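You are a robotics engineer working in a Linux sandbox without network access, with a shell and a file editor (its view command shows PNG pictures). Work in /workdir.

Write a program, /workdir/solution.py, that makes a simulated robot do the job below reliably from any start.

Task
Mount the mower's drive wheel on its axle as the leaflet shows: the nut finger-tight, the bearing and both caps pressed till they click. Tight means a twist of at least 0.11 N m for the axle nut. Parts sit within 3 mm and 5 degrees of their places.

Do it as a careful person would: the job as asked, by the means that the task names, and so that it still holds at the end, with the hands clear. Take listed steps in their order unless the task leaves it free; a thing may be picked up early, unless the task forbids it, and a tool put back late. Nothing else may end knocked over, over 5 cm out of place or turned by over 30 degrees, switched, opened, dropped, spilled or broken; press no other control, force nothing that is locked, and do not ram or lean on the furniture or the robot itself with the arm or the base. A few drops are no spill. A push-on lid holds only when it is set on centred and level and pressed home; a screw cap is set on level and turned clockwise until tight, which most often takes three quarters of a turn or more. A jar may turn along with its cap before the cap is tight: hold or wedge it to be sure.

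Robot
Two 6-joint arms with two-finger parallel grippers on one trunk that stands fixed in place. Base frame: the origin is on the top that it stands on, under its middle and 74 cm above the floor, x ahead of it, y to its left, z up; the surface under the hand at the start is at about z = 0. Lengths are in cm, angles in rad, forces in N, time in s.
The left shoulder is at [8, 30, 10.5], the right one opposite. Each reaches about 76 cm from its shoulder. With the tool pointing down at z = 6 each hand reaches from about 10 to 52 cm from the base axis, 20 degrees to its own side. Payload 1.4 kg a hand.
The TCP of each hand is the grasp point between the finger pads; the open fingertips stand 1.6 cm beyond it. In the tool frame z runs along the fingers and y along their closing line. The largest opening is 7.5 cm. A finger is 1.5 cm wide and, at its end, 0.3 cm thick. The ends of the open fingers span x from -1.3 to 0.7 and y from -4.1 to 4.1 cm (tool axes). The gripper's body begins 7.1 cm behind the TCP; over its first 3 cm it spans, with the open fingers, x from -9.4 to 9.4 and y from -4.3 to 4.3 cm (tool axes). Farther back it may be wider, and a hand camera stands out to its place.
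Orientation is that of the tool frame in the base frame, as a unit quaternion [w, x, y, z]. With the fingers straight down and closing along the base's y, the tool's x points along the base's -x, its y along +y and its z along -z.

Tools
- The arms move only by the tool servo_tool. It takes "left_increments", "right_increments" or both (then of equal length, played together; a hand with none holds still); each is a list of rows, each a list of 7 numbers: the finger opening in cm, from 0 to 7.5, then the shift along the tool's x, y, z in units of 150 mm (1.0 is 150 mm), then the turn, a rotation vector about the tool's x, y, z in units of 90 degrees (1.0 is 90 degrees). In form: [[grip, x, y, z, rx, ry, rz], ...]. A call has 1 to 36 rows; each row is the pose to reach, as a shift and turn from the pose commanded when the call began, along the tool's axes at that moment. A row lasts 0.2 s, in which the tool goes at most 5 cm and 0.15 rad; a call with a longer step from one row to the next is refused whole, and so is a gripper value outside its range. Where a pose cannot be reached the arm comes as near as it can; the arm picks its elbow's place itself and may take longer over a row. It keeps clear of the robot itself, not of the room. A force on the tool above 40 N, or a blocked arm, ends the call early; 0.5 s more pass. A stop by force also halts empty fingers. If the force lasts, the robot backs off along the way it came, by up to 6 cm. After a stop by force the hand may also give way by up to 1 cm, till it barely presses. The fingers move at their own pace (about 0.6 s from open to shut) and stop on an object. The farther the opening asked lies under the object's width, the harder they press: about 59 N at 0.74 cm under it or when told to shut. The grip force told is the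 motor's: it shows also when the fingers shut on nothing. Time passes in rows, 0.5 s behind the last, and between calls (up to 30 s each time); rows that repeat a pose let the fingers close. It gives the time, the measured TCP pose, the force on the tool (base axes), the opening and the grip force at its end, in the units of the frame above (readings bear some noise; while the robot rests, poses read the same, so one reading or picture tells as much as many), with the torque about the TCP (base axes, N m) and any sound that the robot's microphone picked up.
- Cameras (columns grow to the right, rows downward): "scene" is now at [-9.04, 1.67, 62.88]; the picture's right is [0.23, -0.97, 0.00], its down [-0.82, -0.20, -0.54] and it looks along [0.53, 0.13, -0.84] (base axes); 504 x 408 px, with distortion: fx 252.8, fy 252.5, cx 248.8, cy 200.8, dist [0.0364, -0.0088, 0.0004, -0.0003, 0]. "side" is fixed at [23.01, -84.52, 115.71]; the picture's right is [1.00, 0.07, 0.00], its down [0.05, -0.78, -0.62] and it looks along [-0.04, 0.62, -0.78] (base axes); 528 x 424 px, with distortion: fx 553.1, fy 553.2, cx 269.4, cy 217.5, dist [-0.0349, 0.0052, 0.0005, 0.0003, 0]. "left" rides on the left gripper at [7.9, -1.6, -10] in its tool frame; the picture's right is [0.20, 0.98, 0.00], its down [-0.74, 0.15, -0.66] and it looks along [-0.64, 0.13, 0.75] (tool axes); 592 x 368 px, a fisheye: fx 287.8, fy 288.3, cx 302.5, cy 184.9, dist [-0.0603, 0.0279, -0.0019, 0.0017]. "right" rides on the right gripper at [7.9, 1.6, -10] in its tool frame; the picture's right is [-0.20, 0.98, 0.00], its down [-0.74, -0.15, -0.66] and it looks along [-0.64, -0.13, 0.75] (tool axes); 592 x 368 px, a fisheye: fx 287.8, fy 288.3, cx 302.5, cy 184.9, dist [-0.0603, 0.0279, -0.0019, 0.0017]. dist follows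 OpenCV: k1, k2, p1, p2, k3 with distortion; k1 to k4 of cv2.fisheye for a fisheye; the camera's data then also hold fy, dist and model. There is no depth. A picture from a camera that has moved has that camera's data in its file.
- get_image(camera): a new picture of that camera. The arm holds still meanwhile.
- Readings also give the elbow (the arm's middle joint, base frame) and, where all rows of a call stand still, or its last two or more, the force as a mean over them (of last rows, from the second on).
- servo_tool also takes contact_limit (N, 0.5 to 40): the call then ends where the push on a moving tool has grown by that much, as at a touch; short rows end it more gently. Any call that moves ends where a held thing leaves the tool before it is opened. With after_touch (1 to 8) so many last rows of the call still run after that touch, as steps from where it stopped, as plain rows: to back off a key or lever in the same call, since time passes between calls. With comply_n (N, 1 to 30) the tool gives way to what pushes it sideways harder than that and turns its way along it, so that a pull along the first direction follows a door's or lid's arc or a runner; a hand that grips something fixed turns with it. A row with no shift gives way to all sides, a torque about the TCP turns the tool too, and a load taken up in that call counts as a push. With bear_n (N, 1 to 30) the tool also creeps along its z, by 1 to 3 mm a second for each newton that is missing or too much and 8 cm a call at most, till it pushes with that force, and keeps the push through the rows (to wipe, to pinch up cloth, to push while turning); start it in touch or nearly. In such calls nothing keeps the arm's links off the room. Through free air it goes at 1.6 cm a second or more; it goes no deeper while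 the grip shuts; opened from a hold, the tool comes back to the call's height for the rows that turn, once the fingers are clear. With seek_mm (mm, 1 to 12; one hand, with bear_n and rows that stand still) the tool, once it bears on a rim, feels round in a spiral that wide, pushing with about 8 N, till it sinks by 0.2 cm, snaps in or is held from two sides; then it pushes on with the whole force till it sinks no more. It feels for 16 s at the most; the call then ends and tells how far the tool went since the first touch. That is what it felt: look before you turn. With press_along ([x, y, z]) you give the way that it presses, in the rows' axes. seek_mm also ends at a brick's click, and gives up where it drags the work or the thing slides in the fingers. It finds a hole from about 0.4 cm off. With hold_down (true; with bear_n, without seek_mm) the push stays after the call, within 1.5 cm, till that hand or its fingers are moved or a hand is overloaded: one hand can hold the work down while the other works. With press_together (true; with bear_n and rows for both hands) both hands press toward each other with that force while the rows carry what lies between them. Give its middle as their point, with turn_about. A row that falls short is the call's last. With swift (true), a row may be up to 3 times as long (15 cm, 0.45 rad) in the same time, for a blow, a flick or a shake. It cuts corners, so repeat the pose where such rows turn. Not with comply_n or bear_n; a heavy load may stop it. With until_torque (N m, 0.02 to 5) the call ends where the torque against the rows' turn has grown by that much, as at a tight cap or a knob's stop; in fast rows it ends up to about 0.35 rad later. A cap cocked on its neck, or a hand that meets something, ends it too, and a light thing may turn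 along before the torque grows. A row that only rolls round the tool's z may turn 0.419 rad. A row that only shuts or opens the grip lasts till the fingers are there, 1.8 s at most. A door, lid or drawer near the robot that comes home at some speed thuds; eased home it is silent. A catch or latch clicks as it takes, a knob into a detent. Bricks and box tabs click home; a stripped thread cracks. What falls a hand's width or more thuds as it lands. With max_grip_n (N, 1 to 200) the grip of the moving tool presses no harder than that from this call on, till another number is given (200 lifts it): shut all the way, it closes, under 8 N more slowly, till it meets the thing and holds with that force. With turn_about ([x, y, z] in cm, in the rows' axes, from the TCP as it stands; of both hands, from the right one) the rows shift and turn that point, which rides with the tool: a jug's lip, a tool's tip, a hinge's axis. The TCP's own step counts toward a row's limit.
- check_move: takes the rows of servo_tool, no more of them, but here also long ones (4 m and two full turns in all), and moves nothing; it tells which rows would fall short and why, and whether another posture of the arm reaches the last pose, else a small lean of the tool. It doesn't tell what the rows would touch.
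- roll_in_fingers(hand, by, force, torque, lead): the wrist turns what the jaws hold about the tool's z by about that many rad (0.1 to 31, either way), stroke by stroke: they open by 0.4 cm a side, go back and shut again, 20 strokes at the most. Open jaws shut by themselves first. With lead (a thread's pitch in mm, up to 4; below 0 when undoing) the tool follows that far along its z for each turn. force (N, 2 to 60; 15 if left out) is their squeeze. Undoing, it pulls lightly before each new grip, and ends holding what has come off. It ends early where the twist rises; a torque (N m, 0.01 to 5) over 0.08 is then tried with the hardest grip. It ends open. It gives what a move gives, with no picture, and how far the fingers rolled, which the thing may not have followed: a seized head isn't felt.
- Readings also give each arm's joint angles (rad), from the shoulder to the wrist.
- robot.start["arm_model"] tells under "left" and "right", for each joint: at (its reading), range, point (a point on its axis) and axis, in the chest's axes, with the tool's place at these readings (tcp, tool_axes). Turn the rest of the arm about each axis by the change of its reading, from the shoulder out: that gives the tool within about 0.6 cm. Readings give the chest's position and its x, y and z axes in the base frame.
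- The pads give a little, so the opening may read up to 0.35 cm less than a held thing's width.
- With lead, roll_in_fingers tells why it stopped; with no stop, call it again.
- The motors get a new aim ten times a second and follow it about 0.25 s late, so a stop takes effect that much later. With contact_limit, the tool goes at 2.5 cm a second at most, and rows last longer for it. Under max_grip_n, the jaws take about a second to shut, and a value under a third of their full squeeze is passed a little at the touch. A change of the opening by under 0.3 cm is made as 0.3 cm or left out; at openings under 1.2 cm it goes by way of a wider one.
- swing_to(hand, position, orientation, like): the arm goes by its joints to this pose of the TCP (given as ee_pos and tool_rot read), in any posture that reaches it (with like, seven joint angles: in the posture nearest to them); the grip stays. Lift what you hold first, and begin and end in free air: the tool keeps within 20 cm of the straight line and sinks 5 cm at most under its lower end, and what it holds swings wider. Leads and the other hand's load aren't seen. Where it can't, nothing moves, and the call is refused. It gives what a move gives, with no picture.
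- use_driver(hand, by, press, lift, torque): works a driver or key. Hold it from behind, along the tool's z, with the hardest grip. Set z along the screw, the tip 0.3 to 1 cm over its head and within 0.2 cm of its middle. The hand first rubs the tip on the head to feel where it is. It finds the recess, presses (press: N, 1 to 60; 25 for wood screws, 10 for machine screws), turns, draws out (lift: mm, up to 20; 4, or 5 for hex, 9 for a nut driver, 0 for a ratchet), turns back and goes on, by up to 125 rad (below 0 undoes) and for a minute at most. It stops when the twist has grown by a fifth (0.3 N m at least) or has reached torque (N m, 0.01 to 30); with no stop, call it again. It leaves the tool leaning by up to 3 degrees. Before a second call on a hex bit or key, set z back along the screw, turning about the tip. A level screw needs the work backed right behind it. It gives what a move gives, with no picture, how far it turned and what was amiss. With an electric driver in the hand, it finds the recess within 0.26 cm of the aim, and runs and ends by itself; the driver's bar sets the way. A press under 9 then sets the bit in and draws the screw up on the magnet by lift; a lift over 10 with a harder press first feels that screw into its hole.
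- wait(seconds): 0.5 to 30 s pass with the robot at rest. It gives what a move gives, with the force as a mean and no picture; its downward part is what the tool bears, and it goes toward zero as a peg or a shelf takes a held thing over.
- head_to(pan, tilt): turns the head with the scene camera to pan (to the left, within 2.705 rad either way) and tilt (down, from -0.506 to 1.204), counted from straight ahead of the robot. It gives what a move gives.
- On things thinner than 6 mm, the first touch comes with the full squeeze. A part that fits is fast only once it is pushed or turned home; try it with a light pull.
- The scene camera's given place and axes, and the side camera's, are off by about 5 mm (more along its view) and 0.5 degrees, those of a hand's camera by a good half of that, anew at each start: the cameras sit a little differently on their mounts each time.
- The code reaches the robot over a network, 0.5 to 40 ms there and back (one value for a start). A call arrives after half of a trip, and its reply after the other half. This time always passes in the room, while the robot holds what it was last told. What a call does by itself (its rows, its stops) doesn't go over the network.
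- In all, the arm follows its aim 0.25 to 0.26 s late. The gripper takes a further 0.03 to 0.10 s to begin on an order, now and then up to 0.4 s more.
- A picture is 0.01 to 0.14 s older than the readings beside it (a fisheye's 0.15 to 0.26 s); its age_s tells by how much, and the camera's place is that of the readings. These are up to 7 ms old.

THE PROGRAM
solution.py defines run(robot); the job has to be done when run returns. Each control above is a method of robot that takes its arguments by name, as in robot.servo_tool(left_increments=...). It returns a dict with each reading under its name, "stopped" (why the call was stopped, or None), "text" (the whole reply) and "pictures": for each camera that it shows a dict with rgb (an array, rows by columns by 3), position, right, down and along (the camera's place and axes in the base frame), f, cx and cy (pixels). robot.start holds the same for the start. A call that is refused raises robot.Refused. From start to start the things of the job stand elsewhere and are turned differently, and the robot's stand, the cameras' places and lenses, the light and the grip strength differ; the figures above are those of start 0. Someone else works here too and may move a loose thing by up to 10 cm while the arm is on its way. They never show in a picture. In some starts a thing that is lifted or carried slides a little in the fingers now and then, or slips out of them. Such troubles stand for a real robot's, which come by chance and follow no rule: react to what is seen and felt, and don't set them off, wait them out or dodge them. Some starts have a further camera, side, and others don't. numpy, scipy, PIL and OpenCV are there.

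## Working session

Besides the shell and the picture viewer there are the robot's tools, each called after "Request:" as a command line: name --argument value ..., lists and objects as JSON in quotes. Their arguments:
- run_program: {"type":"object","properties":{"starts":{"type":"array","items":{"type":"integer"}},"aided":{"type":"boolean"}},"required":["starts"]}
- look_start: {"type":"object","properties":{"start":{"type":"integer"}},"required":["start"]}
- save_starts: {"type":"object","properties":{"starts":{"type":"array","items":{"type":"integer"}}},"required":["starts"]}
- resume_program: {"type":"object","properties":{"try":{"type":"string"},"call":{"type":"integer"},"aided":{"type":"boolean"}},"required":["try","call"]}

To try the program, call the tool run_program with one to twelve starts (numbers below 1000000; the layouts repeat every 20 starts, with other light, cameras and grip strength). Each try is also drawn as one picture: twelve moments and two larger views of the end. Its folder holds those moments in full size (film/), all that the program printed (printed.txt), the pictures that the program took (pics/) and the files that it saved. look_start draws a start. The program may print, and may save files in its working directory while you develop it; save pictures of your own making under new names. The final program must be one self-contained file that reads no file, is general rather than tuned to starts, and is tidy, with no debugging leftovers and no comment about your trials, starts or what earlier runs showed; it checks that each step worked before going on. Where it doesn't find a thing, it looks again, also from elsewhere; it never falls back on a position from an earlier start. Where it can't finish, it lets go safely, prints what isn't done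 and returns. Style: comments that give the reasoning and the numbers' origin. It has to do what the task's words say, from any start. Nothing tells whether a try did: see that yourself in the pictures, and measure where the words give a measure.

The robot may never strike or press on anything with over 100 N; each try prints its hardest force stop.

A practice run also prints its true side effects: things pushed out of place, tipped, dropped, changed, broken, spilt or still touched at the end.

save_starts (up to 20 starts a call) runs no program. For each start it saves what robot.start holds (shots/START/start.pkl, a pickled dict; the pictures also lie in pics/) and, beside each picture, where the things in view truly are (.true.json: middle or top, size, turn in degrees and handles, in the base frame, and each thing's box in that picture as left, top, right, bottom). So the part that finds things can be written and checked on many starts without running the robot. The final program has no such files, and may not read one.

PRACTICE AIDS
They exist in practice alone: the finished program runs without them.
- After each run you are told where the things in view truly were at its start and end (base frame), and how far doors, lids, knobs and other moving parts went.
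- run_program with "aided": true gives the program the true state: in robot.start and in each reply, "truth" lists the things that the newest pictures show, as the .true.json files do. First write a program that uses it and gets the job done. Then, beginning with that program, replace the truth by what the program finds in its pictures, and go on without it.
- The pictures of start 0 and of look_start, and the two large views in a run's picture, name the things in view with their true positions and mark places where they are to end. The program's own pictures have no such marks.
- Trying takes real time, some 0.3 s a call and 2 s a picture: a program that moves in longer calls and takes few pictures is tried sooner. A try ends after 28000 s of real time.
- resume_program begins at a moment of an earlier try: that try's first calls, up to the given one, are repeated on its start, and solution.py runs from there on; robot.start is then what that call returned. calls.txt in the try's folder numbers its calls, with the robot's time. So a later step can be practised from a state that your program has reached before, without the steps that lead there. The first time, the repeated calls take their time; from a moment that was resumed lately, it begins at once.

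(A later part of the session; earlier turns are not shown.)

```bash
cd /workdir && wc -l src/*.py && cat src/g_job.py
```

```text
  262 src/a_geometry.py
  150 src/b_things.py
  298 src/c_arm.py
   88 src/d_room.py
  194 src/e_finding.py
  345 src/f_bench.py
  486 src/g_job.py
 1823 total


# ---------------------------------------------------------------- the job

ATTEMPTS = 9                         # for each part
PITCH, NUT_TURNS = .15, 6            # the nut runs free for six turns, then stops hard
TIGHT = .33                          # N m as read: three times what is asked, as up to 0.1 of it is the wrist's friction


def cheapest(options, price):
    return options[np.unravel_index(price.argmin(), price.shape)]


def ranked(options, price, count=30):
    """The cheapest few that can be done at all, as (price, option)."""
    order = zip(*np.unravel_index(np.argsort(price, axis=None)[:count], price.shape))
    return [(price[i], options[i]) for i in order if np.isfinite(price[i])]


def strain(arm, poses, rises, heights, points):
    """A price for working at these tool poses and the given heights above them: joints near their ends, little room."""
    q, room = arm.reach(np.stack([raised(poses, rise) for rise in rises]))
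    price = np.where(room.min(0) > .02, 1 / (room.min(0).clip(0) + .05) + 1.5 * np.abs(q[0, ..., 5]), np.inf)
    can = np.isfinite(price)
    for margin, weight in ((.25, 100), (1., 12), (2.5, 1.5)):
        price[can] += weight * overlap(swollen(heights, margin), poses[can], points)
    return price


class Job(Bench):
    def __init__(self, robot):
        super().__init__(robot)
        self.nut_turns = NUT_TURNS       # those still to go
        self.ready = False               # whether the held part is gripped so that it can be mounted
        self.tries = 0                   # how often the present part has been set on
        self.done = []

    def seat_strain(self, part, tools):
        return strain(self.main, tools, (0, AXLE_TOP + 1 - part.seat), self.heights(self.main, part), hand_points(part.opening - 1))

    # ---- fetching a part

    def grasps(self, arm, part, ahead=False):
        """The ways to grip a part (by lean and by turn) with the price of picking it up so."""
        leans = rad([0, 8, 16, 24, 32, 40, 48, -12, -24])[:, None]
        yaws = np.pi / 2 + np.arange(0, 2 * np.pi - .01, np.pi / 3 if part is NUT else np.pi / 12)      # the nut by its flats
        grasps = grasp_pose(part.tips, yaws, leans)
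        points = np.r_[hand_points(part.opening), np.linspace(TIP * UP, MOUNTS[arm.side][:3, 3], 12)]      # with the line of sight
        heights = self.heights(arm, part, ahead)
        price = strain(arm, self.places[part].pose @ grasps, (0, part.height - part.tips + 3), heights, points)
        if isinstance(part, Fallen):     # gripped across its axis; from a tilt of 35 degrees each part drops upright
            price += (np.degrees(part.tilts(inv(grasps)).min(-1)) - 35).clip(0)
            price[np.abs(grasps[..., :3, 1] @ part.lie[:3, 2]) > .17] = np.inf
        if part is SHIELD:               # its side hole is to show, not to lie behind the fingers or in their shadow
            price += 10 * ramp(np.abs(wrap(yaws)), rad(100), rad(60))
        return grasps, price + np.degrees(np.abs(leans)) / 3

    def leeway(self, part, at):
        """How much more room than the hand needs will be left at a place once shield and wheel overhang the board."""
        needs = {SHIELD: 0, WHEEL: SHIELD.radius, GEAR: SHIELD.radius + 3, PINION_CAP: SHIELD.radius + 3}
        return norm(at - self.base.at[:2], axis=-1) - part.radius - needs.get(part.upright, WHEEL.radius + 5)

    def spare_places(self, arm, part):
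        """Free patches of bench where the main arm can work with its fingers straight down, with their prices."""
        spots = lattice(42, 3)[:, :2] + self.main.foot
        distance = norm(spots - self.main.foot, axis=1)
        free = np.uint8(self.heights(arm, part) == 0) & cv2.dilate(np.uint8(self.bare), np.ones((3, 3))).repeat(2, 0).repeat(2, 1)
        room = CELL * cv2.distanceTransform(free, cv2.DIST_L2, 5)[cells(spots)] - part.radius
        good = (distance > 19) & (distance < 41) & (spots[:, 0] > 6 + part.radius) & (room > 1.2) & (self.leeway(part, spots) > 1)
        price = np.abs(distance - 27) / 2 + 1.5 * (6 - room).clip(0) + norm(spots - self.base.at[:2], axis=1) / 5
        if arm is self.main:             # the middle of the bench is kept free for handing over
            price += 5 * (np.abs(spots[:, 1]) < 14)
        else:
            good &= norm(spots - arm.foot, axis=1) < 48
        best = np.flatnonzero(good)[np.argsort(price[good])[:40]]
        return frame(np.c_[spots, 0 * distance][best]), price[best]

    def options(self, part, arms, direct):
        """Ways to take a part, the best first: (price, grasp, arm, whether the grasp is fit for mounting).

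        `direct` demands such a grasp or rules it out (None: as it suits)."""
        later = []
        if self.main in arms and direct is not False:
            grasps, price = self.grasps(self.main, part)
            placing = self.seat_strain(part, self.seat(part) @ grasps)
            placing -= np.nan_to_num(placing[:3].min(), posinf=0)
            # Only the shield must go on at one turn; the nut is turned with the fingers straight down.
            price = price + (placing if part is SHIELD else placing.min(1, keepdims=True))
            price[1 if part is NUT else 3:] = np.inf
            for option in ranked(grasps, price):
                if option[0] < 25:
                    yield *option, self.main, True
                else:
                    later.append((*option, self.main, True))
        for arm in [] if direct else arms:
            grasps, price = self.grasps(arm, part)
            spots, comfort = self.spare_places(arm, part)
            putting = strain(arm, spots[:, None, None] @ grasps[:, ::2], (0, 3), self.heights(arm, part), hand_points(part.opening))
            price = price + (putting.min(2) + comfort[:, None]).min(0, initial=np.inf)[:, None]
            later += [(*option, arm, False) for option in ranked(grasps, price)]
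        yield from sorted(later, key=lambda option: option[0])

    def choose(self, part, arms, direct):
        for price, grasp, arm, ready in self.options(part, arms, direct):
            if arm.allowed(self.places[part].pose @ grasp):
                self.log('choose', part.name, round(price), arm.side, ready, 'lean', round(np.degrees(np.arccos(-grasp[2, 2].clip(-1, 1)))))  # DBG
                return arm, grasp, ready
        self.misses[part.upright].append(self.places.pop(part).at[:2])
        raise Trouble(f'the {part.name} lies out of reach')

    def take(self, part, direct=None):
        """Picks a part up with the hand that suits."""
        self.retrieve(part)
        above = part.height - part.tips + .7             # the fingertips clear its top
        arm, grasp, _ = self.choose(part, [arm for arm in self.arms if arm.views], direct)
        self.use(arm)
        arm.grip = part.opening
        for _ in range(3):
            rises = above + 2.3 + np.arange(7)
            views = raised(self.places[part].pose @ grasp, rises)
            price = strain(arm, views, [0], self.heights(arm, part), hand_points(arm.grip)) + 15 * rises
            travel(arm, cheapest(views, price), self.heights(arm))
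            known = self.sight(arm, part, True)
            _, grasp, self.ready = self.choose(part, [arm], direct)
            if known:
                break
        else:
            raise Trouble(f'the turn of the {part.name} is not to be made out')
        travel(arm, raised(self.places[part].pose @ grasp, above + 1), self.heights(arm))
        arm.settle(raised(self.places[part].pose @ grasp, above), .2, 2)
        self.sight(arm, part, False)
        self.pick(arm, part, grasp)

    def retrieve(self, part):
        """Finds a part. One that has fallen is looked at from three sides, and laid on the bench until it stands upright there."""
        for _ in range(4):               # from upside down it takes two turns
            if part not in self.dropped:
                return self.find(part)
            self.places = {known: place for known, place in self.places.items() if not isinstance(known, Fallen)}
            at = self.whereabouts(part)
            arm = min((arm for arm in self.arms if arm.views), key=lambda arm: norm(at[:2] - arm.foot))
            cams = [cam for yaw in rad([70, -70, 0]) if (cam := self.look_down(arm, at, at[2] + part.height + 7, yaw))]
            fits = make_out(cams, part, at)
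            for cam, fit in zip(cams, fits): self.show(cam, f'lying {part.name} {fit.merit:.0f}', fit)  # DBG
            if sum(fit.merit for fit in fits) <= MERIT * len(fits):
                self.misses[part].append(at[:2])
                raise Trouble(f'the {part.name} is not where it seemed to have fallen')
            pose = max(fits, key=lambda fit: fit.merit).pose
            if pose[2, 2] > np.cos(rad(12 if part in TUMBLING else 4)) and pose[2, 3] < .8:
                self.places[part] = Place(*pose[:2, 3])
                self.dropped.remove(part)
            else:
                fallen = Fallen(part, pose)
                self.places[fallen] = fallen.rests
                self.take(fallen, False)
                self.put_down(self.busy)
        raise Trouble(f'the {part.name} does not stand upright yet')

    def fetch(self, part):
        """Gets a part into the main hand, if need be by way of a spare place."""
        self.take(part)
        if not self.ready:
            self.put_down(self.busy)
            self.use(self.main)
            self.take(part, True)

    def make_room(self, part):
        """Lays a part farther off if it would be shut in where it lies."""
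        if self.busy and self.busy.load:
            self.put_down(self.busy)
        self.retrieve(part)
        now, then = (min(self.grasps(arm, part, ahead)[1].min() for arm in self.arms) for ahead in (False, True))
        if self.leeway(part, self.places[part].at[:2]) < 0 or then > now + 15:
            self.take(part, False)
            self.put_down(self.busy)

    def pick(self, arm, part, grasp):
        place = self.places[part]
        arm.settle(place.pose @ grasp, .1)
        arm.fingers(0)
        arm.load, arm.hold = part, inv(arm.pose) @ place.pose
        self.see_load(arm, arm.look(), .2)
        del self.places[part]
        for seen in self.sightings.values():
            seen[:] = [s for s in seen if norm(s[1] - place.at[:2]) > part.radius + 1]
        self.sightings[part.upright].clear()
        arm.lift(3)
        self.see_load(arm, arm.look())
        if isinstance(part, Fallen):
            arm.load, arm.hold = part.righted(arm.hold)

    def let_go(self, arm, rise):
        arm.fingers(arm.read('opening') + 1.3)
        arm.load = None
        arm.lift(rise)

    def put_down(self, arm):
        """Lays the held part on a spare place."""
        part, heights = arm.load, self.heights(arm)
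        spots, price = self.spare_places(arm, part)
        targets = spun(spots[:, None], rad(np.arange(0, 360, 20)))
        room = np.maximum(heights, self.heights(arm, part, True))        # it is to be within reach later, too
        price = price[:, None] + strain(arm, targets @ inv(arm.hold), (0, 3), room, hand_points(part.opening))
        if part is SHIELD:               # turned about as it will be mounted
            price += 2 * np.abs(wrap(yaw_of(targets) - self.base.at[2]))
        target = next((T for _, T in ranked(targets, price) if arm.allowed(T @ inv(arm.hold))), None)
        if target is None:
            raise Trouble(f'there is no room to put the {part.name} down')
        travel(arm, raised(target @ inv(arm.hold), 2.5), heights)
        self.see_load(arm, arm.look())
        self.lower(arm, target, [1.3, .6], True)
        self.lower(arm, target, [-.3])
        pose = arm.pose @ arm.hold
        self.places[part.upright] = Place(*pose[:2, 3], yaw_of(pose))
        self.let_go(arm, part.height - part.tips + 2.5)

    # ---- setting a part on

    def lower(self, arm, seat, heights, steer=False):
        """Takes the held part down through these heights over a seat; gives the height that it got to."""
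        for height in heights:
            goal = seat @ frame(height * UP) @ inv(arm.hold)
            arm.line(goal, .5, rest=1)
            self.log(f'  lower {height:.2f} at', np.round(twist(inv(seat) @ arm.pose @ arm.hold) * [1, 1, 1, 57.3, 57.3, 57.3], 2), 'F', arm.read('force'))  # DBG
            if self.height(arm, seat) > height + 1:      # it has met something; each cm more would add 15 N
                break
            if steer:
                arm.steer(arm.reach(goal)[0], .6)
        return self.height(arm, seat)

    def height(self, arm, seat):
        return (inv(seat) @ arm.pose @ arm.hold)[2, 3]

    def hover(self, part):
        """Brings the held part over its seat, just clear of where it enters; gives that seat as the hand sees it."""
        arm, turn = self.main, 0.
        if part is not SHIELD:
            turns = rad(np.arange(0, 360, 10))
            tools = spun(self.seat(part), turns) @ inv(arm.hold)
            price = self.seat_strain(part, tools)
            if part is NUT:              # with the wrist wound back for a long first stroke
                price -= 4 * arm.roll(tools).clip(None, 1.8)
            turn = cheapest(turns, price)
        over = max(part.entry + 2.2, AXLE_TOP + 1 - part.seat if part in (WHEEL, HUB_CAP) else 0)
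        travel(arm, raised(spun(self.seat(part), turn), over) @ inv(arm.hold), self.heights(arm))
        # Going down in short steps keeps the joints' friction one-sided, so that it can be steered out.
        for gaps in ([1.7, 1.25, .9], [.6, .35]):
            cam = arm.look()
            self.see_load(arm, cam)
            self.see_assembly(cam)
            seat = spun(self.seat(part), turn)
            self.lower(arm, seat, part.entry + np.array(gaps), True)
        return seat

    def slide_on(self, seat, entry, step):
        """Takes the held part past the height where it enters; gives the seat as it then proved to be.

        The wrist is too soft to drag a part that sits on the rim, so it is lifted and tried a step aside."""
        arm = self.main
        for i, aside in enumerate(seat @ frame(np.r_[[0 * UP], ring(step, 0, 6)[[0, 3, 1, 4, 2, 5]]])):
            if i:
                self.lower(arm, aside, entry + np.array([.8, .55, .3]), True)
            if self.lower(arm, aside, [entry - .1, max(entry - 1.1, -.5)]) < entry - .5:
                return aside
        raise Trouble(f'the {arm.load.name} does not slide on')

    def wiggle(self, seat, aim, enough):
        """Lowers the held part; while it stays over `enough`, it is turned to and fro for hole or teeth to match."""
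        arm = self.main
        for turn in rad([0, 3, 8, 8]):
            if turn:
                poses = spun(raised(seat, max(aim, self.height(arm, seat) - 1.2)), turn * np.array([1, 0, -1, 0]))
                arm.follow(arm.reach(poses @ inv(arm.hold))[0], .2, .02, rest=1)
                self.log(f'  wiggle {turn:.2f} at', np.round(twist(inv(seat) @ arm.pose @ arm.hold) * [1, 1, 1, 57.3, 57.3, 57.3], 2), 'F', arm.read('force'))  # DBG
            height = self.lower(arm, seat, np.arange(aim, max(self.height(arm, seat) - .5, aim + .1), 1.3)[::-1])
            if height < enough:
                return
        raise Trouble(f'the {arm.load.name} stops {height:.1f} cm over its seat')

    def press(self):
        """Presses ever harder (the fits take 5 to 25 N) and tells whether it clicked."""
        arm = self.main
        for force in (10, 16, 22, 28, 34):
            if self.clicks:
                break
            arm.bear(force)
            self.log('  press', force, np.round(twist(arm.pose), 2), 'F', arm.read('force'), arm.read('torque'), 'clicks', self.clicks)  # DBG
        arm.bear(1)
        return self.clicks > 0

    def set_on(self, part):
        """Puts the held part on its seat and lets go; the caps are pressed home in the same grip."""
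        arm, seat = self.main, self.hover(part)
        self.clicks = 0
        if part.entry > .5 and part is not NUT:
            seat = self.slide_on(seat, part.entry, .33)
        else:                            # these enter too little to tell it by their height
            self.lower(arm, seat, part.entry + np.array([0, -.4, -.9]))
        if part is NUT:
            return self.start_nut(seat)
        if part in (SHIELD, WHEEL):      # under the thread their holes have only 0.05 cm of play
            seat = self.slide_on(seat, part.entry - THREAD, .17)
        if part is SHIELD:               # its side hole has to pass over the shaft
            shaft = SHAFT_TOP - part.seat
            self.lower(arm, seat, shaft + np.array([1.5, .5, .2]), True)
            self.wiggle(seat, shaft - 1.1, shaft - .5)
        # The bearing is let go 0.6 cm early, where the fingertips meet the hub; it drops the rest.
        rest = .6 if part is BEARING else 0
        self.wiggle(seat, rest - .6, rest + .5)
        if part in (PINION_CAP, HUB_CAP) and not self.press() and self.tries < 3:
            raise Trouble(f'the {part.name} does not click')
        self.let_go(arm, max(AXLE_TOP - part.seat, part.height) - part.tips - rest + 1.5)

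    def inspect(self, part):
        """Looks at the assembly from over the axle; gives the part's pose if it is on its seat, else None."""
        arm = self.main
        self.mounted.add(part)
        cam = self.look_at_axle()
        self.see_assembly(cam, part)
        pose = self.seat(part)
        if part in (BEARING, NUT):       # these may still stand up to 1 cm high
            pose = scan(arm.placed(cam), pose, part.edges(cam.eye(pose)), np.outer(np.arange(0, 1.1, .04), UP))[1]
        fit = locate(arm.placed(cam), part, pose, .25, np.arange(0, part.repeat + .01, rad(5)) if part is not SHIELD else [0], give=.1)
        self.show(cam, 'seated ' + part.name, fit)  # DBG
        self.log('  seated', np.round(twist(inv(self.seat(part)) @ fit.pose) * [1, 1, 1, 57.3, 57.3, 57.3], 2))  # DBG
        if fit.share > FITS:
            self.last_survey = cam
            return fit.pose
        self.mounted.remove(part)
        self.dropped.add(part)

    def press_top(self, part):
        """Presses a seated part home with the fingertips, which for the bearing stand astride the axle."""
        arm, seat = self.main, self.seat(part)
        grasps = grasp_pose(part.height, rad(np.arange(0, 360, 10)))
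        arm.hold = inv(cheapest(grasps, self.seat_strain(part, seat @ grasps)))
        arm.grip = 1.9 if part is BEARING else 0.
        travel(arm, raised(seat, 3) @ inv(arm.hold), self.heights(arm))
        self.lower(arm, seat, [2.3, 1.8, 1.3, .9], True)
        self.lower(arm, seat, [.3, -.6])
        clicked = self.press()
        arm.lift(3)
        if not clicked:
            raise Trouble(f'the {part.name} does not click')

    # ---- the nut

    def stroke(self, nut, start, end, pace=.12, **options):
        """Turns the hand about the nut's axis, clockwise from above for growing angles."""
        arm = self.main
        q, room = arm.reach(spun(nut, -np.linspace(start, end, 13)) @ inv(arm.hold))
        if room.min() < 0:
            raise Trouble('the wrist cannot turn so far')
        arm.follow(q, turn=pace, rest=1, **options)
        self.log(f'  stroke {np.degrees(start):.0f} {np.degrees(end):.0f}', np.round(twist(inv(nut) @ arm.pose @ arm.hold) * [1, 1, 1, 57.3, 57.3, 57.3], 2), arm.read('force'), arm.read('torque'), arm.read('opening'), 'j5', np.round(arm.angles[5], 2), np.round((arm.aim - arm.angles)[5] * 1e3))  # DBG

    def start_nut(self, seat):
        """Gives the nut half a turn under a light push, and lets go once a light pull shows that it has caught."""
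        arm = self.main
        nut = raised(seat, self.height(arm, seat))
        self.stroke(raised(nut, -.5), 0, np.pi)
        nut = spun(nut, -np.pi)
        if self.lower(arm, nut, [1.2]) > .45:
            raise Trouble('the axle nut has not caught its thread')
        self.lower(arm, nut, [0])
        self.let_go(arm, 2.5)
        self.nut_turns = NUT_TURNS - .5

    def tighten(self, seen):
        """Runs the nut down in strokes of a third of a turn, then draws it up by its torque."""
        arm, sweep, angle = self.main, rad(120), 0.
        arm.hold = inv(grasp_pose(NUT.tips, np.pi / 2))
        flats = spun(self.seat(NUT), yaw_of(inv(self.seat(NUT)) @ seen) + rad(np.arange(0, 360, 60)))
        seat = cheapest(flats, np.abs(arm.roll(flats @ inv(arm.hold)) - sweep / 2))
        nut = raised(seat, PITCH * max(self.nut_turns, 0))
        arm.grip = 3.3
        travel(arm, raised(nut, 2.5) @ inv(arm.hold), self.heights(arm))
        self.lower(arm, nut, [1.5, .7, 0], True)
        for _ in range(5 * NUT_TURNS):
            arm.fingers(0)
            if abs(arm.read('opening') - NUT.width) > .4:
                raise Trouble('the axle nut is not between the fingers')
            try:                         # the arm halts 0.25 s late, so the last turns go slowly
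                self.stroke(raised(nut, -.15), angle, sweep, .12 if self.nut_turns > 1.9 else .03, until_torque=.15)
            except Trouble:
                if self.draw_up():
                    return self.let_go(arm, 3)
                angle = min(-yaw_of(inv(nut) @ arm.pose @ arm.hold), sweep)
                continue
            self.nut_turns, angle = self.nut_turns - 1 / 3, 0.
            nut = raised(seat, PITCH * max(self.nut_turns, 0))
            arm.fingers(3.3)
            self.stroke(nut, sweep, 0)
            arm.steer(arm.reach(nut @ inv(arm.hold))[0], .4)
        raise Trouble('the axle nut does not come tight')

    def draw_up(self):
        """Turns the gripped nut on in small steps, each worth 0.1 N m on a tight nut; tells whether it got tight."""
        arm = self.main
        here, arm.lag = arm.pose, np.zeros(6)
        for angle in np.arange(2, 16) * .012:
            arm.follow([arm.reach(spun(here, angle))[0]], rest=3)
            self.log('  draw', round(angle, 3), arm.read('torque'), arm.read('opening'), np.round((arm.aim - arm.angles)[5] * 1e3))  # DBG
            if arm.read('torque')[2] > TIGHT and abs(arm.read('opening') - NUT.width) < .4:
                arm.follow([arm.angles], rest=1)
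                return True
        return False

    # ---- the steps in their order

    def recover(self):
        """Gets the working hand free after a mishap, keeping a part only if it is well gripped."""
        arm = self.busy
        if arm is None:
            return
        arm.follow([arm.angles - arm.lag], rest=1)
        if not arm.holds:
            if arm.load:
                self.dropped.add(arm.load.upright)
            arm.load = None
            arm.fingers(max(arm.read('opening') + 1.3, 3))
        pose = arm.pose
        lowest = (pose @ arm.hold)[2, 3] if arm.load else pose[2, 3] - TIP
        at_axle = self.base and norm(pose[:2, 3] - self.base.at[:2]) < 7
        arm.lift(np.clip((AXLE_TOP + 1 if at_axle else 4) - lowest, .5, 8))

    def persist(self, step, part):
        """Repeats a step until it works. Each attempt begins from how things stand after the last."""
        self.tries = self.clicks = 0
        for attempt in range(ATTEMPTS):
            try:
                if attempt:
                    self.recover()
                return step(part)
            except Trouble as trouble:
                print('Trouble:', trouble)
                self.log('TROUBLE', part.name, trouble)  # DBG
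        raise Trouble(f'no attempt with the {part.name} worked')

    def mount(self, part):
        """One step of the leaflet."""
        if self.busy and self.busy.load and not self.ready:
            self.put_down(self.busy)
        pose = self.inspect(part) if self.tries and not self.main.load else None
        if pose is None:
            if not self.main.load:
                self.fetch(part)
            self.tries += 1
            self.ready = self.tries % 2 == 1             # after two tries in one grip it is gripped anew
            self.set_on(part)
            pose = self.inspect(part)
        if pose is None:
            raise Trouble(f'the {part.name} is not on its seat')
        if part is NUT:
            self.tighten(pose)
        elif part in (PINION_CAP, BEARING, HUB_CAP) and not self.clicks:
            self.press_top(part)
        self.done.append(part)

    def withdraw(self):
        """Leaves the hands empty and clear of the work."""
        self.recover()
        if self.busy and self.busy.load:
            self.put_down(self.busy)
        if self.busy:
            self.park(self.busy)


def run(robot):
    job = Job(robot)
    try:
        job.survey()
        job.save('surveyed')  # DBG
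        for part in (WHEEL, GEAR, PINION_CAP, BEARING, NUT, HUB_CAP):        # the wheel is tall enough to be in a hand's way
            job.persist(job.make_room, part)
        for part in PARTS:
            job.save('before_' + part.name.replace(' ', '_'))  # DBG
            job.persist(job.mount, part)
    except Trouble as trouble:
        print('Stopped:', trouble)
    try:
        job.withdraw()
    except Trouble as trouble:
        print('The hands could not be put away:', trouble)
    left = [part.name for part in PARTS if part not in job.done]
    print('Not mounted: ' + ', '.join(left) if left else 'The drive wheel is mounted.')
```

```bash
cd /workdir && cat src/f_bench.py
```

```text
# ---------------------------------------------------------------- what is on the bench

LOOSE = np.r_[[1.] * 3, [rad(3)] * 3]            # how far a fit may move a thing that is only roughly known
SURE = np.r_[[.15] * 3, [rad(.4)] * 3]           # ... and one that is known from the calibrated arm
CONVINCING = .72                                 # likeness in colour that the leaflet's pictures of the parts do not reach
MERIT = 7                                        # see Fit: fallen parts score 11 and more, bare surfaces up to 5
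FITS = .55                                       # share of edges that a true fit has; on bare wood it is 0.2


def outward(arm, bearing, radius, z, turn=np.eye(4)):
    """A tool pose this far out from the arm's foot, with the least lean that reaches it, or None."""
    T = flat(*arm.foot, bearing) @ frame((radius, 0, z)) @ turn @ DOWN
    poses = leaned(T, np.array(bearing), rad(np.arange(0, 60, 4)))
    reached = arm.reach(poses)[1] > .06
    return poses[reached.argmax()] if reached.any() else None


def locate(cam, part, pose, reach, turns=(0,), heights=(0,), give=.3):
    """Fits a part that stands level within `reach` of a pose, turned and raised by about one of these amounts."""
    pose = scan(cam, pose, part.edges(cam.eye(pose)), lattice(reach, max(.07, reach / 30), heights))[1]
    tries = [scan(cam, T, part.edges(cam.eye(T)), lattice(.21, .07)) for T in spun(pose, np.array(turns))]
    return Fit(cam, part.edges, max(tries, key=lambda t: t[0])[1], np.r_[[give] * 3, rad([.5, .5, 4 if part.repeat else .01])])


class Bench:
    """The robot with what it knows of the bench: the base, the parts and the room to move."""

    def __init__(self, robot):
        self.robot, self.reply, self.clicks = robot, robot.start, 0
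        self.arms = [Arm(self, side, robot.start) for side in ('left', 'right')]
        self.main = self.busy = None     # the arm that mounts; the arm that is not parked
        self.base = None
        self.last_look = None            # the main arm's angles, and the base's pose before its camera then
        self.last_survey = None          # a picture of the assembly as the last step left it
        self.places, self.mounted = {}, set()                # where the loose parts lie; those that are on their seats
        self.dropped = set()                                 # those that may lie anywhere and any way up
        self.sightings = {part: [] for part in PARTS}        # (likeness, place) from all pictures
        self.misses = {part: [] for part in PARTS}           # places where a close look did not find it
        self.overview, self.movables = [], []                # the head's first pictures and the parts in them
        self.clutter = np.zeros(MAP_SHAPE, np.float32)
        self.bare = np.zeros(GRID.shape[:2], bool)           # where wood has been seen

    def call(self, name, **arguments):
        try:
            reply = getattr(self.robot, name)(**arguments)
        except self.robot.Refused as refusal:
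            raise Trouble(f'{name} was refused: {refusal}') from None
        if 'left_ee_pos' in reply:
            self.reply = reply
        self.note(name, arguments, reply)  # DBG
        self.clicks += 'snap' in str(reply.get('heard'))
        return reply

    def seat(self, part):
        """Where a part belongs. Counting from the last close look takes out the arm's error thereabouts."""
        base = self.main.camera_pose(self.last_look[0]) @ self.last_look[1] if self.last_look else self.base.pose
        return base @ part.place

    def fixtures(self):
        """Bodies of the low, fixed things: the feet of pole and arms, the base and what is mounted on it."""
        bodies = [np.r_[ring(6, 0), ring(5, 2)]] + [box((-4.7, 4.7), (-10.5, 10.5), (0, .5)) + (*arm.foot, 0) for arm in self.arms]
        if self.base:
            bodies += [put(self.base.pose, body) for body in (
                box(BOARD_X, BOARD_Y, (0, BOARD_TOP)), np.r_[ring(.6, 0), ring(.6, AXLE_TOP)],
                ring(.6, SHAFT_TOP) + (SHAFT_X, 0, 0), ring(1.6, BOARD_TOP + 1.6) + (3.4, -11.3, 0))]    # the last: the lever's knob
        return bodies + [body for part in self.mounted for body in part.bodies(self.base.pose @ part.place)]

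    def relief(self):
        """The height map of the fixed things."""
        heights = np.zeros(MAP_SHAPE, np.float32)
        for body in self.fixtures():
            paint(heights, body)
        if WHEEL in self.mounted:
            radius = norm(GRID - self.base.pose[:3, 3], axis=-1).repeat(2, 0).repeat(2, 1)
            heights[(radius > DISH[0]) & (radius < DISH[1])] = WHEEL.seat + DISH[2]
        return heights

    def heights(self, arm, without=None, ahead=False):
        """The height map of all that this arm has to keep clear of: now, or `ahead` when that part's turn has come."""
        other, = (a for a in self.arms if a is not arm)
        bodies = other.bodies()[:3 if other is self.busy else None]                # a busy arm will be parked first
        bodies += [ring(5, 15) + (*arm.foot, 0), box((-16, 0), (-2, 2), [50])]     # the arm's own foot and the pole
        poses = {part: place.pose for part, place in self.places.items() if part is not without}
        if ahead:
            poses.update({part: self.base.pose @ part.place for part in PARTS[:PARTS.index(without.upright)]})
        heights = np.maximum(self.clutter, self.relief())
        for body in bodies + [body for part, pose in poses.items() for body in part.bodies(pose)]:
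            paint(heights, body)
        return heights

    def park(self, arm):
        """Draws an arm in and turns it as far to its own side as the room allows."""
        heights, points = self.heights(arm), hand_points(arm.grip)
        poses = np.array([outward(arm, np.sign(arm.foot[1]) * rad(a), 20, 15) for a in range(75, -1, -15)])
        travel(arm, poses[(overlap(swollen(heights, 3.5), poses, points) + np.arange(6) / 10).argmin()], heights)
        self.busy = None

    def use(self, arm):
        """Gives one arm the bench: the other stands aside."""
        if self.busy not in (arm, None):
            self.park(self.busy)
        self.busy = arm

    # ---- finding things

    def look_around(self):
        for pan in (0, .8, -.8):
            self.call('head_to', pan=pan, tilt=.95)
            cam = Camera(self.call('get_image', camera='scene')['pictures']['scene'])
            cam.hide(body for arm in self.arms for body in arm.bodies(.7))
            self.record(None, cam)  # DBG
            yield cam

    def look_down(self, arm, at, z, yaw=0.):
        """A picture from the open hand over a place, from this height or as much more as the room demands; None if out of reach."""
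        self.use(arm)
        arm.grip, heights = 7.5, self.heights(arm)
        goals = [outward(arm, arm.bearing(at), max(norm(at[:2] - arm.foot), 17), z + rise, flat(0, 0, yaw)) for rise in (0, 3, 6)]
        for margin in (1.5, .25):
            for goal in goals:
                if goal is not None and overlap(swollen(heights, margin), goal, hand_points(7.5)) == 0:
                    travel(arm, goal, heights)
                    return arm.look()

    def look_at_axle(self):
        cam = self.look_down(self.main, self.base.at, 13.5)
        if cam is None:
            raise Trouble('there is no room for the hand over the axle')
        return cam

    def look_everywhere(self):
        """Pictures from ever more places: from the hand as it is, from the head, then from both hands all round."""
        if self.busy:
            yield self.busy.look()
            self.park(self.busy)
        yield from self.look_around()
        for arm in self.arms:
            heights = self.heights(arm)
            for bearing in np.sign(arm.foot[1]) * rad([60, 30, 0, -35, -70, -105]):
                goal = outward(arm, bearing, 20, 16)
                if goal is not None and overlap(swollen(heights, 2), goal, hand_points(7.5)) == 0:
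                    self.use(arm)
                    arm.grip = 7.5
                    travel(arm, goal, self.heights(arm))
                    yield arm.look()
        if self.busy:
            self.park(self.busy)
        yield from self.look_around()

    def search(self, cam):
        """Notes whatever looks like a part in a picture."""
        plan = Plan(cam, self.fixtures())
        self.bare |= plan.wood
        for part in PARTS:
            if part not in self.mounted:
                self.sightings[part] += [(likeness, at) for likeness, at in plan.spots(part)
                                         if min(norm(at - arm.foot) for arm in self.arms) < 64]
        return plan

    def best_guess(self, part):
        """The likeliest sighting; one that another part fits better or that was tried in vain counts less."""
        def worth(likeness, at):
            rivals = {other for other in PARTS if other is not part and other not in self.mounted
                      for l, p in self.sightings[other] if l > likeness and norm(p - at) < 1.5}
            taken = any(norm(self.places[other].at[:2] - at) < 2 for other in rivals if other in self.places)
            return likeness * (.5 if taken else .8 if rivals else 1) * .5 ** sum(norm(p - at) < 2 for p in self.misses[part])
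        return max(((worth(*s), s[1]) for s in self.sightings[part]), key=lambda s: s[0], default=(0, None))

    def unmap(self, *parts):
        """Takes parts off the map of clutter, as they are known by their places."""
        self.movables += [body for part in parts for body in part.bodies(self.places[part].pose, 1.)]
        self.clutter = map_clutter(self.overview, self.fixtures() + self.movables)

    def find(self, part):
        """Settles on a place for a part. A weak sighting will do only after a look from everywhere."""
        if part in self.places:
            return
        pictures = self.look_everywhere()
        while self.best_guess(part)[0] < CONVINCING and (cam := next(pictures, None)):
            self.search(cam)
        worth, at = self.best_guess(part)
        if worth < .05:
            raise Trouble(f'the {part.name} is nowhere to be seen')
        self.log('believe', part.name, np.round(at, 1), round(worth, 2))  # DBG
        self.places[part] = Place(*at)
        if worth > CONVINCING:           # else it may be something taller, and stays on the map until it is seen close up
            self.unmap(part)

    def whereabouts(self, part):
        """The point on the bench or on the assembly where a dropped part seems to lie."""
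        if part not in self.places and self.busy:
            self.search(self.busy.look())
        if part not in self.places and part in TUMBLING and self.best_guess(part)[0] < CONVINCING:
            cam = self.look_at_axle()
            self.search(cam)
            points = lattice(16, .1).reshape(321, 321, 3) + self.base.pose[:3, 3]
            points[..., 2] = self.relief()[cells(points)]
            new = change(self.main.placed(self.last_survey), cam, points + part.height / 2 * UP)
            # Of two surfaces on one line of sight, the higher one is seen.
            share = cv2.GaussianBlur(np.float32(new), (0, 0), 7 * part.radius) * (points[..., 2] > 1) * (1 + points[..., 2] / 50)
            self.log('  change', share.max(), points.reshape(-1, 3)[share.argmax()]); cv2.imwrite(f'fits/change_{cam.number}.png', np.uint8(np.hstack([new * 255, share.clip(0, 1) * 255])))  # DBG
            at = points.reshape(-1, 3)[share.argmax()]
            if share.max() > .12 and sum(norm(miss - at[:2]) < 2 for miss in self.misses[part]) < 2:
                return at
        self.find(part)
        return self.places.pop(part).pose[:3, 3]

    def take_stock(self):
        guesses = {part: self.best_guess(part) for part in PARTS if part not in self.places}
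        found = {part: Place(*at) for part, (worth, at) in guesses.items() if worth > CONVINCING}
        self.log('believe', {p.name: (np.round(g[1], 1).tolist(), round(float(g[0]), 2)) for p, g in guesses.items() if p in found})  # DBG
        self.places.update(found)
        self.unmap(*found)

    def survey(self):
        """Maps the bench with the arms in two postures, finds the base, and calibrates both arms on it."""
        self.overview, views = [self.search(cam) for cam in self.look_around()], []
        self.take_stock()
        for arm in self.arms:            # each arm hides its own corner from the head, so it looks there before it parks
            side = np.sign(arm.foot[1])
            travel(arm, outward(arm, side * rad(-15), 20, 16, flat(0, 0, side * rad(70))), self.heights(arm))
            views.append((arm, arm.look()))
            self.search(views[-1][1])
            self.take_stock()
            self.park(arm)
        self.overview += [self.search(cam) for cam in self.look_around()]
        for cam in chain([self.overview[i].cam for i in (3, 4, 5, 0, 1, 2)], self.look_everywhere()):
            fit = Plan(cam).board()
            if fit and fit.share > .7 and fit.seen > .7:
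                break
        else:
            raise Trouble('the base with the axle is nowhere to be seen')
        self.show(cam, 'board', fit)  # DBG
        # From here on all places are counted as this picture has them.
        self.base = Place(*fit.pose[:2, 3], yaw_of(fit.pose), spread=(.05, .05, rad(1), .01))
        self.take_stock()
        other, self.main = sorted(self.arms, key=lambda arm: -norm(arm.foot - self.base.at[:2]))
        views += self.measure_arm(other, Place(*self.base.at, spread=self.base.spread))
        views += self.measure_arm(self.main, self.base)
        # With the base masked out and the arms calibrated, all pictures are gone through once more.
        self.sightings, self.places, self.movables = {part: [] for part in PARTS}, {}, []
        self.overview = [self.search(plan.cam) for plan in self.overview]
        for arm, cam in views:
            self.search(arm.placed(cam))
        self.take_stock()
        self.last_survey = self.look_at_axle()

    # ---- close looks

    def measure_arm(self, arm, base):
        """Looks at the base from several sides to learn how the arm differs from its readings; gives the pictures."""
        self.use(arm)
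        heights, cams, axle = self.heights(arm), [], base.pose[:3, 3]
        distance = norm(axle[:2] - arm.foot)
        for back, aside, z, yaw, lean, tip in ((0, 0, 15, 0, 0, 0), (5, 0, 20, 0, 25, 0), (0, 5, 14, -20, 0, 12),
                                               (0, 0, 13.5, -70, 0, 0), (10, 0, 12, 0, 0, 0), (0, 0, 13.5, 70, 0, 0)):
            turn = frame((0, aside, 0), rad([-tip, -lean, 0])) @ flat(0, 0, rad(yaw) * (1 if distance < 42 else .5))
            goal = outward(arm, arm.bearing(axle), max(min(distance, 38) - back, 17), z, turn)
            if goal is None or overlap(swollen(heights, 1.5), goal, hand_points(7.5)) > 0:
                continue
            travel(arm, goal, heights)
            cam = arm.look()
            cams.append(cam)
            wide = not arm.views
            # An error of place shifts the base along the bench, one of angle (up to 9 degrees at first) across the view.
            view = axle - cam.pose[:3, 3]
            across = lattice(.16 if wide else .05, .007) @ np.linalg.svd(view[None])[2][::-1] * norm(view)
            shifts = np.r_[lattice(5. if wide else 1.6, .2), across]
            tries = [scan(cam, base.pose @ flat(0, 0, yaw), base_edges(cam.eye(base.pose)), shifts, 2)
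                     for yaw in rad([-9, -6, -3, 0, 3, 6, 9] if wide else [-1.5, 1.5])]
            fit = Fit(cam, base_edges, max(tries, key=lambda t: t[0])[1], LOOSE, (8, 6, 4, 3, 2, 1.5))
            self.show(cam, 'base', fit)  # DBG
            if fit.share > .68 and fit.seen > .4:
                arm.learn(cam, fit, base)
                self.see_fingers(arm, cam)
                arm.calibrate()
        if arm is self.main and not arm.views:
            raise Trouble('the hand camera does not make out the base')
        return [(arm, cam) for cam in cams]

    def see_fingers(self, arm, cam):
        """The fingers' outline tells how the camera really sits on its mount."""
        cam.hidden[:] = 0
        model = finger_edges(cam.opening)
        start = scan(cam, cam.tool, model, lattice(.7, .05, (-.5, -.25, 0, .25, .5)))[1]
        fit = Fit(cam, lambda eye: model, start, np.r_[[.3] * 3, [rad(.1)] * 3])
        self.show(cam, 'fingers', fit)  # DBG
        if fit.share > .65:
            arm.learn(cam, fit, None)

    def sight(self, arm, part, first):
        """Checks that a loose part lies under the hand and corrects its place; tells whether its turn was made out."""
        cam, place = arm.look(), self.places[part]
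        if first:
            heights = np.arange(-.8, 1.3, .4) if part.radius > 5 else [0]      # a wide part shows an error of height, too
            fit = locate(cam, part, place.pose, 2.3 + part.radius / 4, np.arange(0, part.repeat + .01, rad(5)), heights)
        else:
            fit = locate(cam, part, place.pose, .5)
        self.show(cam, part.name, fit)  # DBG
        if fit.share < FITS or fit.seen < .4:
            self.misses[part.upright].append(self.places.pop(part).at[:2])
            self.search(cam)
            raise Trouble(f'the {part.name} is not where it was seen')
        if first:
            place = self.places[part] = Place(*fit.pose[:2, 3], yaw_of(fit.pose), spread=place.spread)
            if self.clutter[cells(place.at)]:
                self.unmap(part)
        arm.learn(cam, fit, place)
        arm.calibrate()
        # The side hole scores over 0.3 in the light, the bare disc up to 0.15. If unseen, it lies beyond the fingers.
        if first and part is SHIELD and scan(cam, fit.pose, SIDE_HOLE, lattice(.14, .07))[0] < .25:
            self.places[part] = Place(*place.at[:2], yaw_of(cam.tool) + np.pi)
            return False
        return True

    def see_load(self, arm, cam, sideways=.05):
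        """Where the part really sits in the fingers: it may have slid, most likely downward."""
        part, pose = arm.load, cam.tool @ arm.hold
        if not arm.holds:
            raise Trouble(f"the {part.name} is not gripped: the opening is {arm.read('opening')} cm")
        spread = np.r_[sideways, sideways, .15, rad([1, 1, 3 if part.repeat else .01])]
        slid = scan(cam, pose, part.edges(cam.eye(pose)), np.outer(np.arange(-.8, .2, .04), UP))[1]
        fit = max((Fit(cam, part.edges, start, spread) for start in (pose, slid)), key=lambda fit: fit.share)
        self.log('  load moved', np.round(twist(inv(pose) @ fit.pose) * [1, 1, 1, 57.3, 57.3, 57.3], 2), 'opening', cam.opening)  # DBG
        self.show(cam, 'held ' + part.name, fit)  # DBG
        if fit.share > .4:
            arm.hold = inv(cam.tool) @ fit.pose

    def see_assembly(self, cam, doubtful=None):
        """Learns from a picture how the base (or the wheel that covers it) really stands before the main hand."""
        arm = self.main
        if arm.load:
            cam.hide(arm.load.bodies(cam.tool @ arm.hold, .1))
        place, edges, above = np.eye(4), base_edges, PARTS
        if WHEEL in self.mounted and WHEEL is not doubtful:
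            place, edges, above = WHEEL.place, WHEEL.edges, [BEARING, NUT, HUB_CAP]
            cam.hide([put(self.base.pose, np.r_[ring(.7, AXLE_TOP - 2), ring(.7, AXLE_TOP)])])
        cam.hide(body for part in above if part in self.mounted for body in part.bodies(self.seat(part), .15))
        fit = Fit(cam, edges, self.base.pose @ place, SURE, (6, 4, 3, 2, 1.5))
        self.log('  seat moved', np.round(twist(inv(self.base.pose @ place) @ fit.pose) * [1, 1, 1, 57.3, 57.3, 57.3], 2), fit.agree.sum())  # DBG
        self.show(cam, 'seat', fit)  # DBG
        if fit.share > .5 and fit.agree.sum() > 25:
            self.last_look = cam.angles, inv(cam.pose) @ fit.pose @ inv(place)
```

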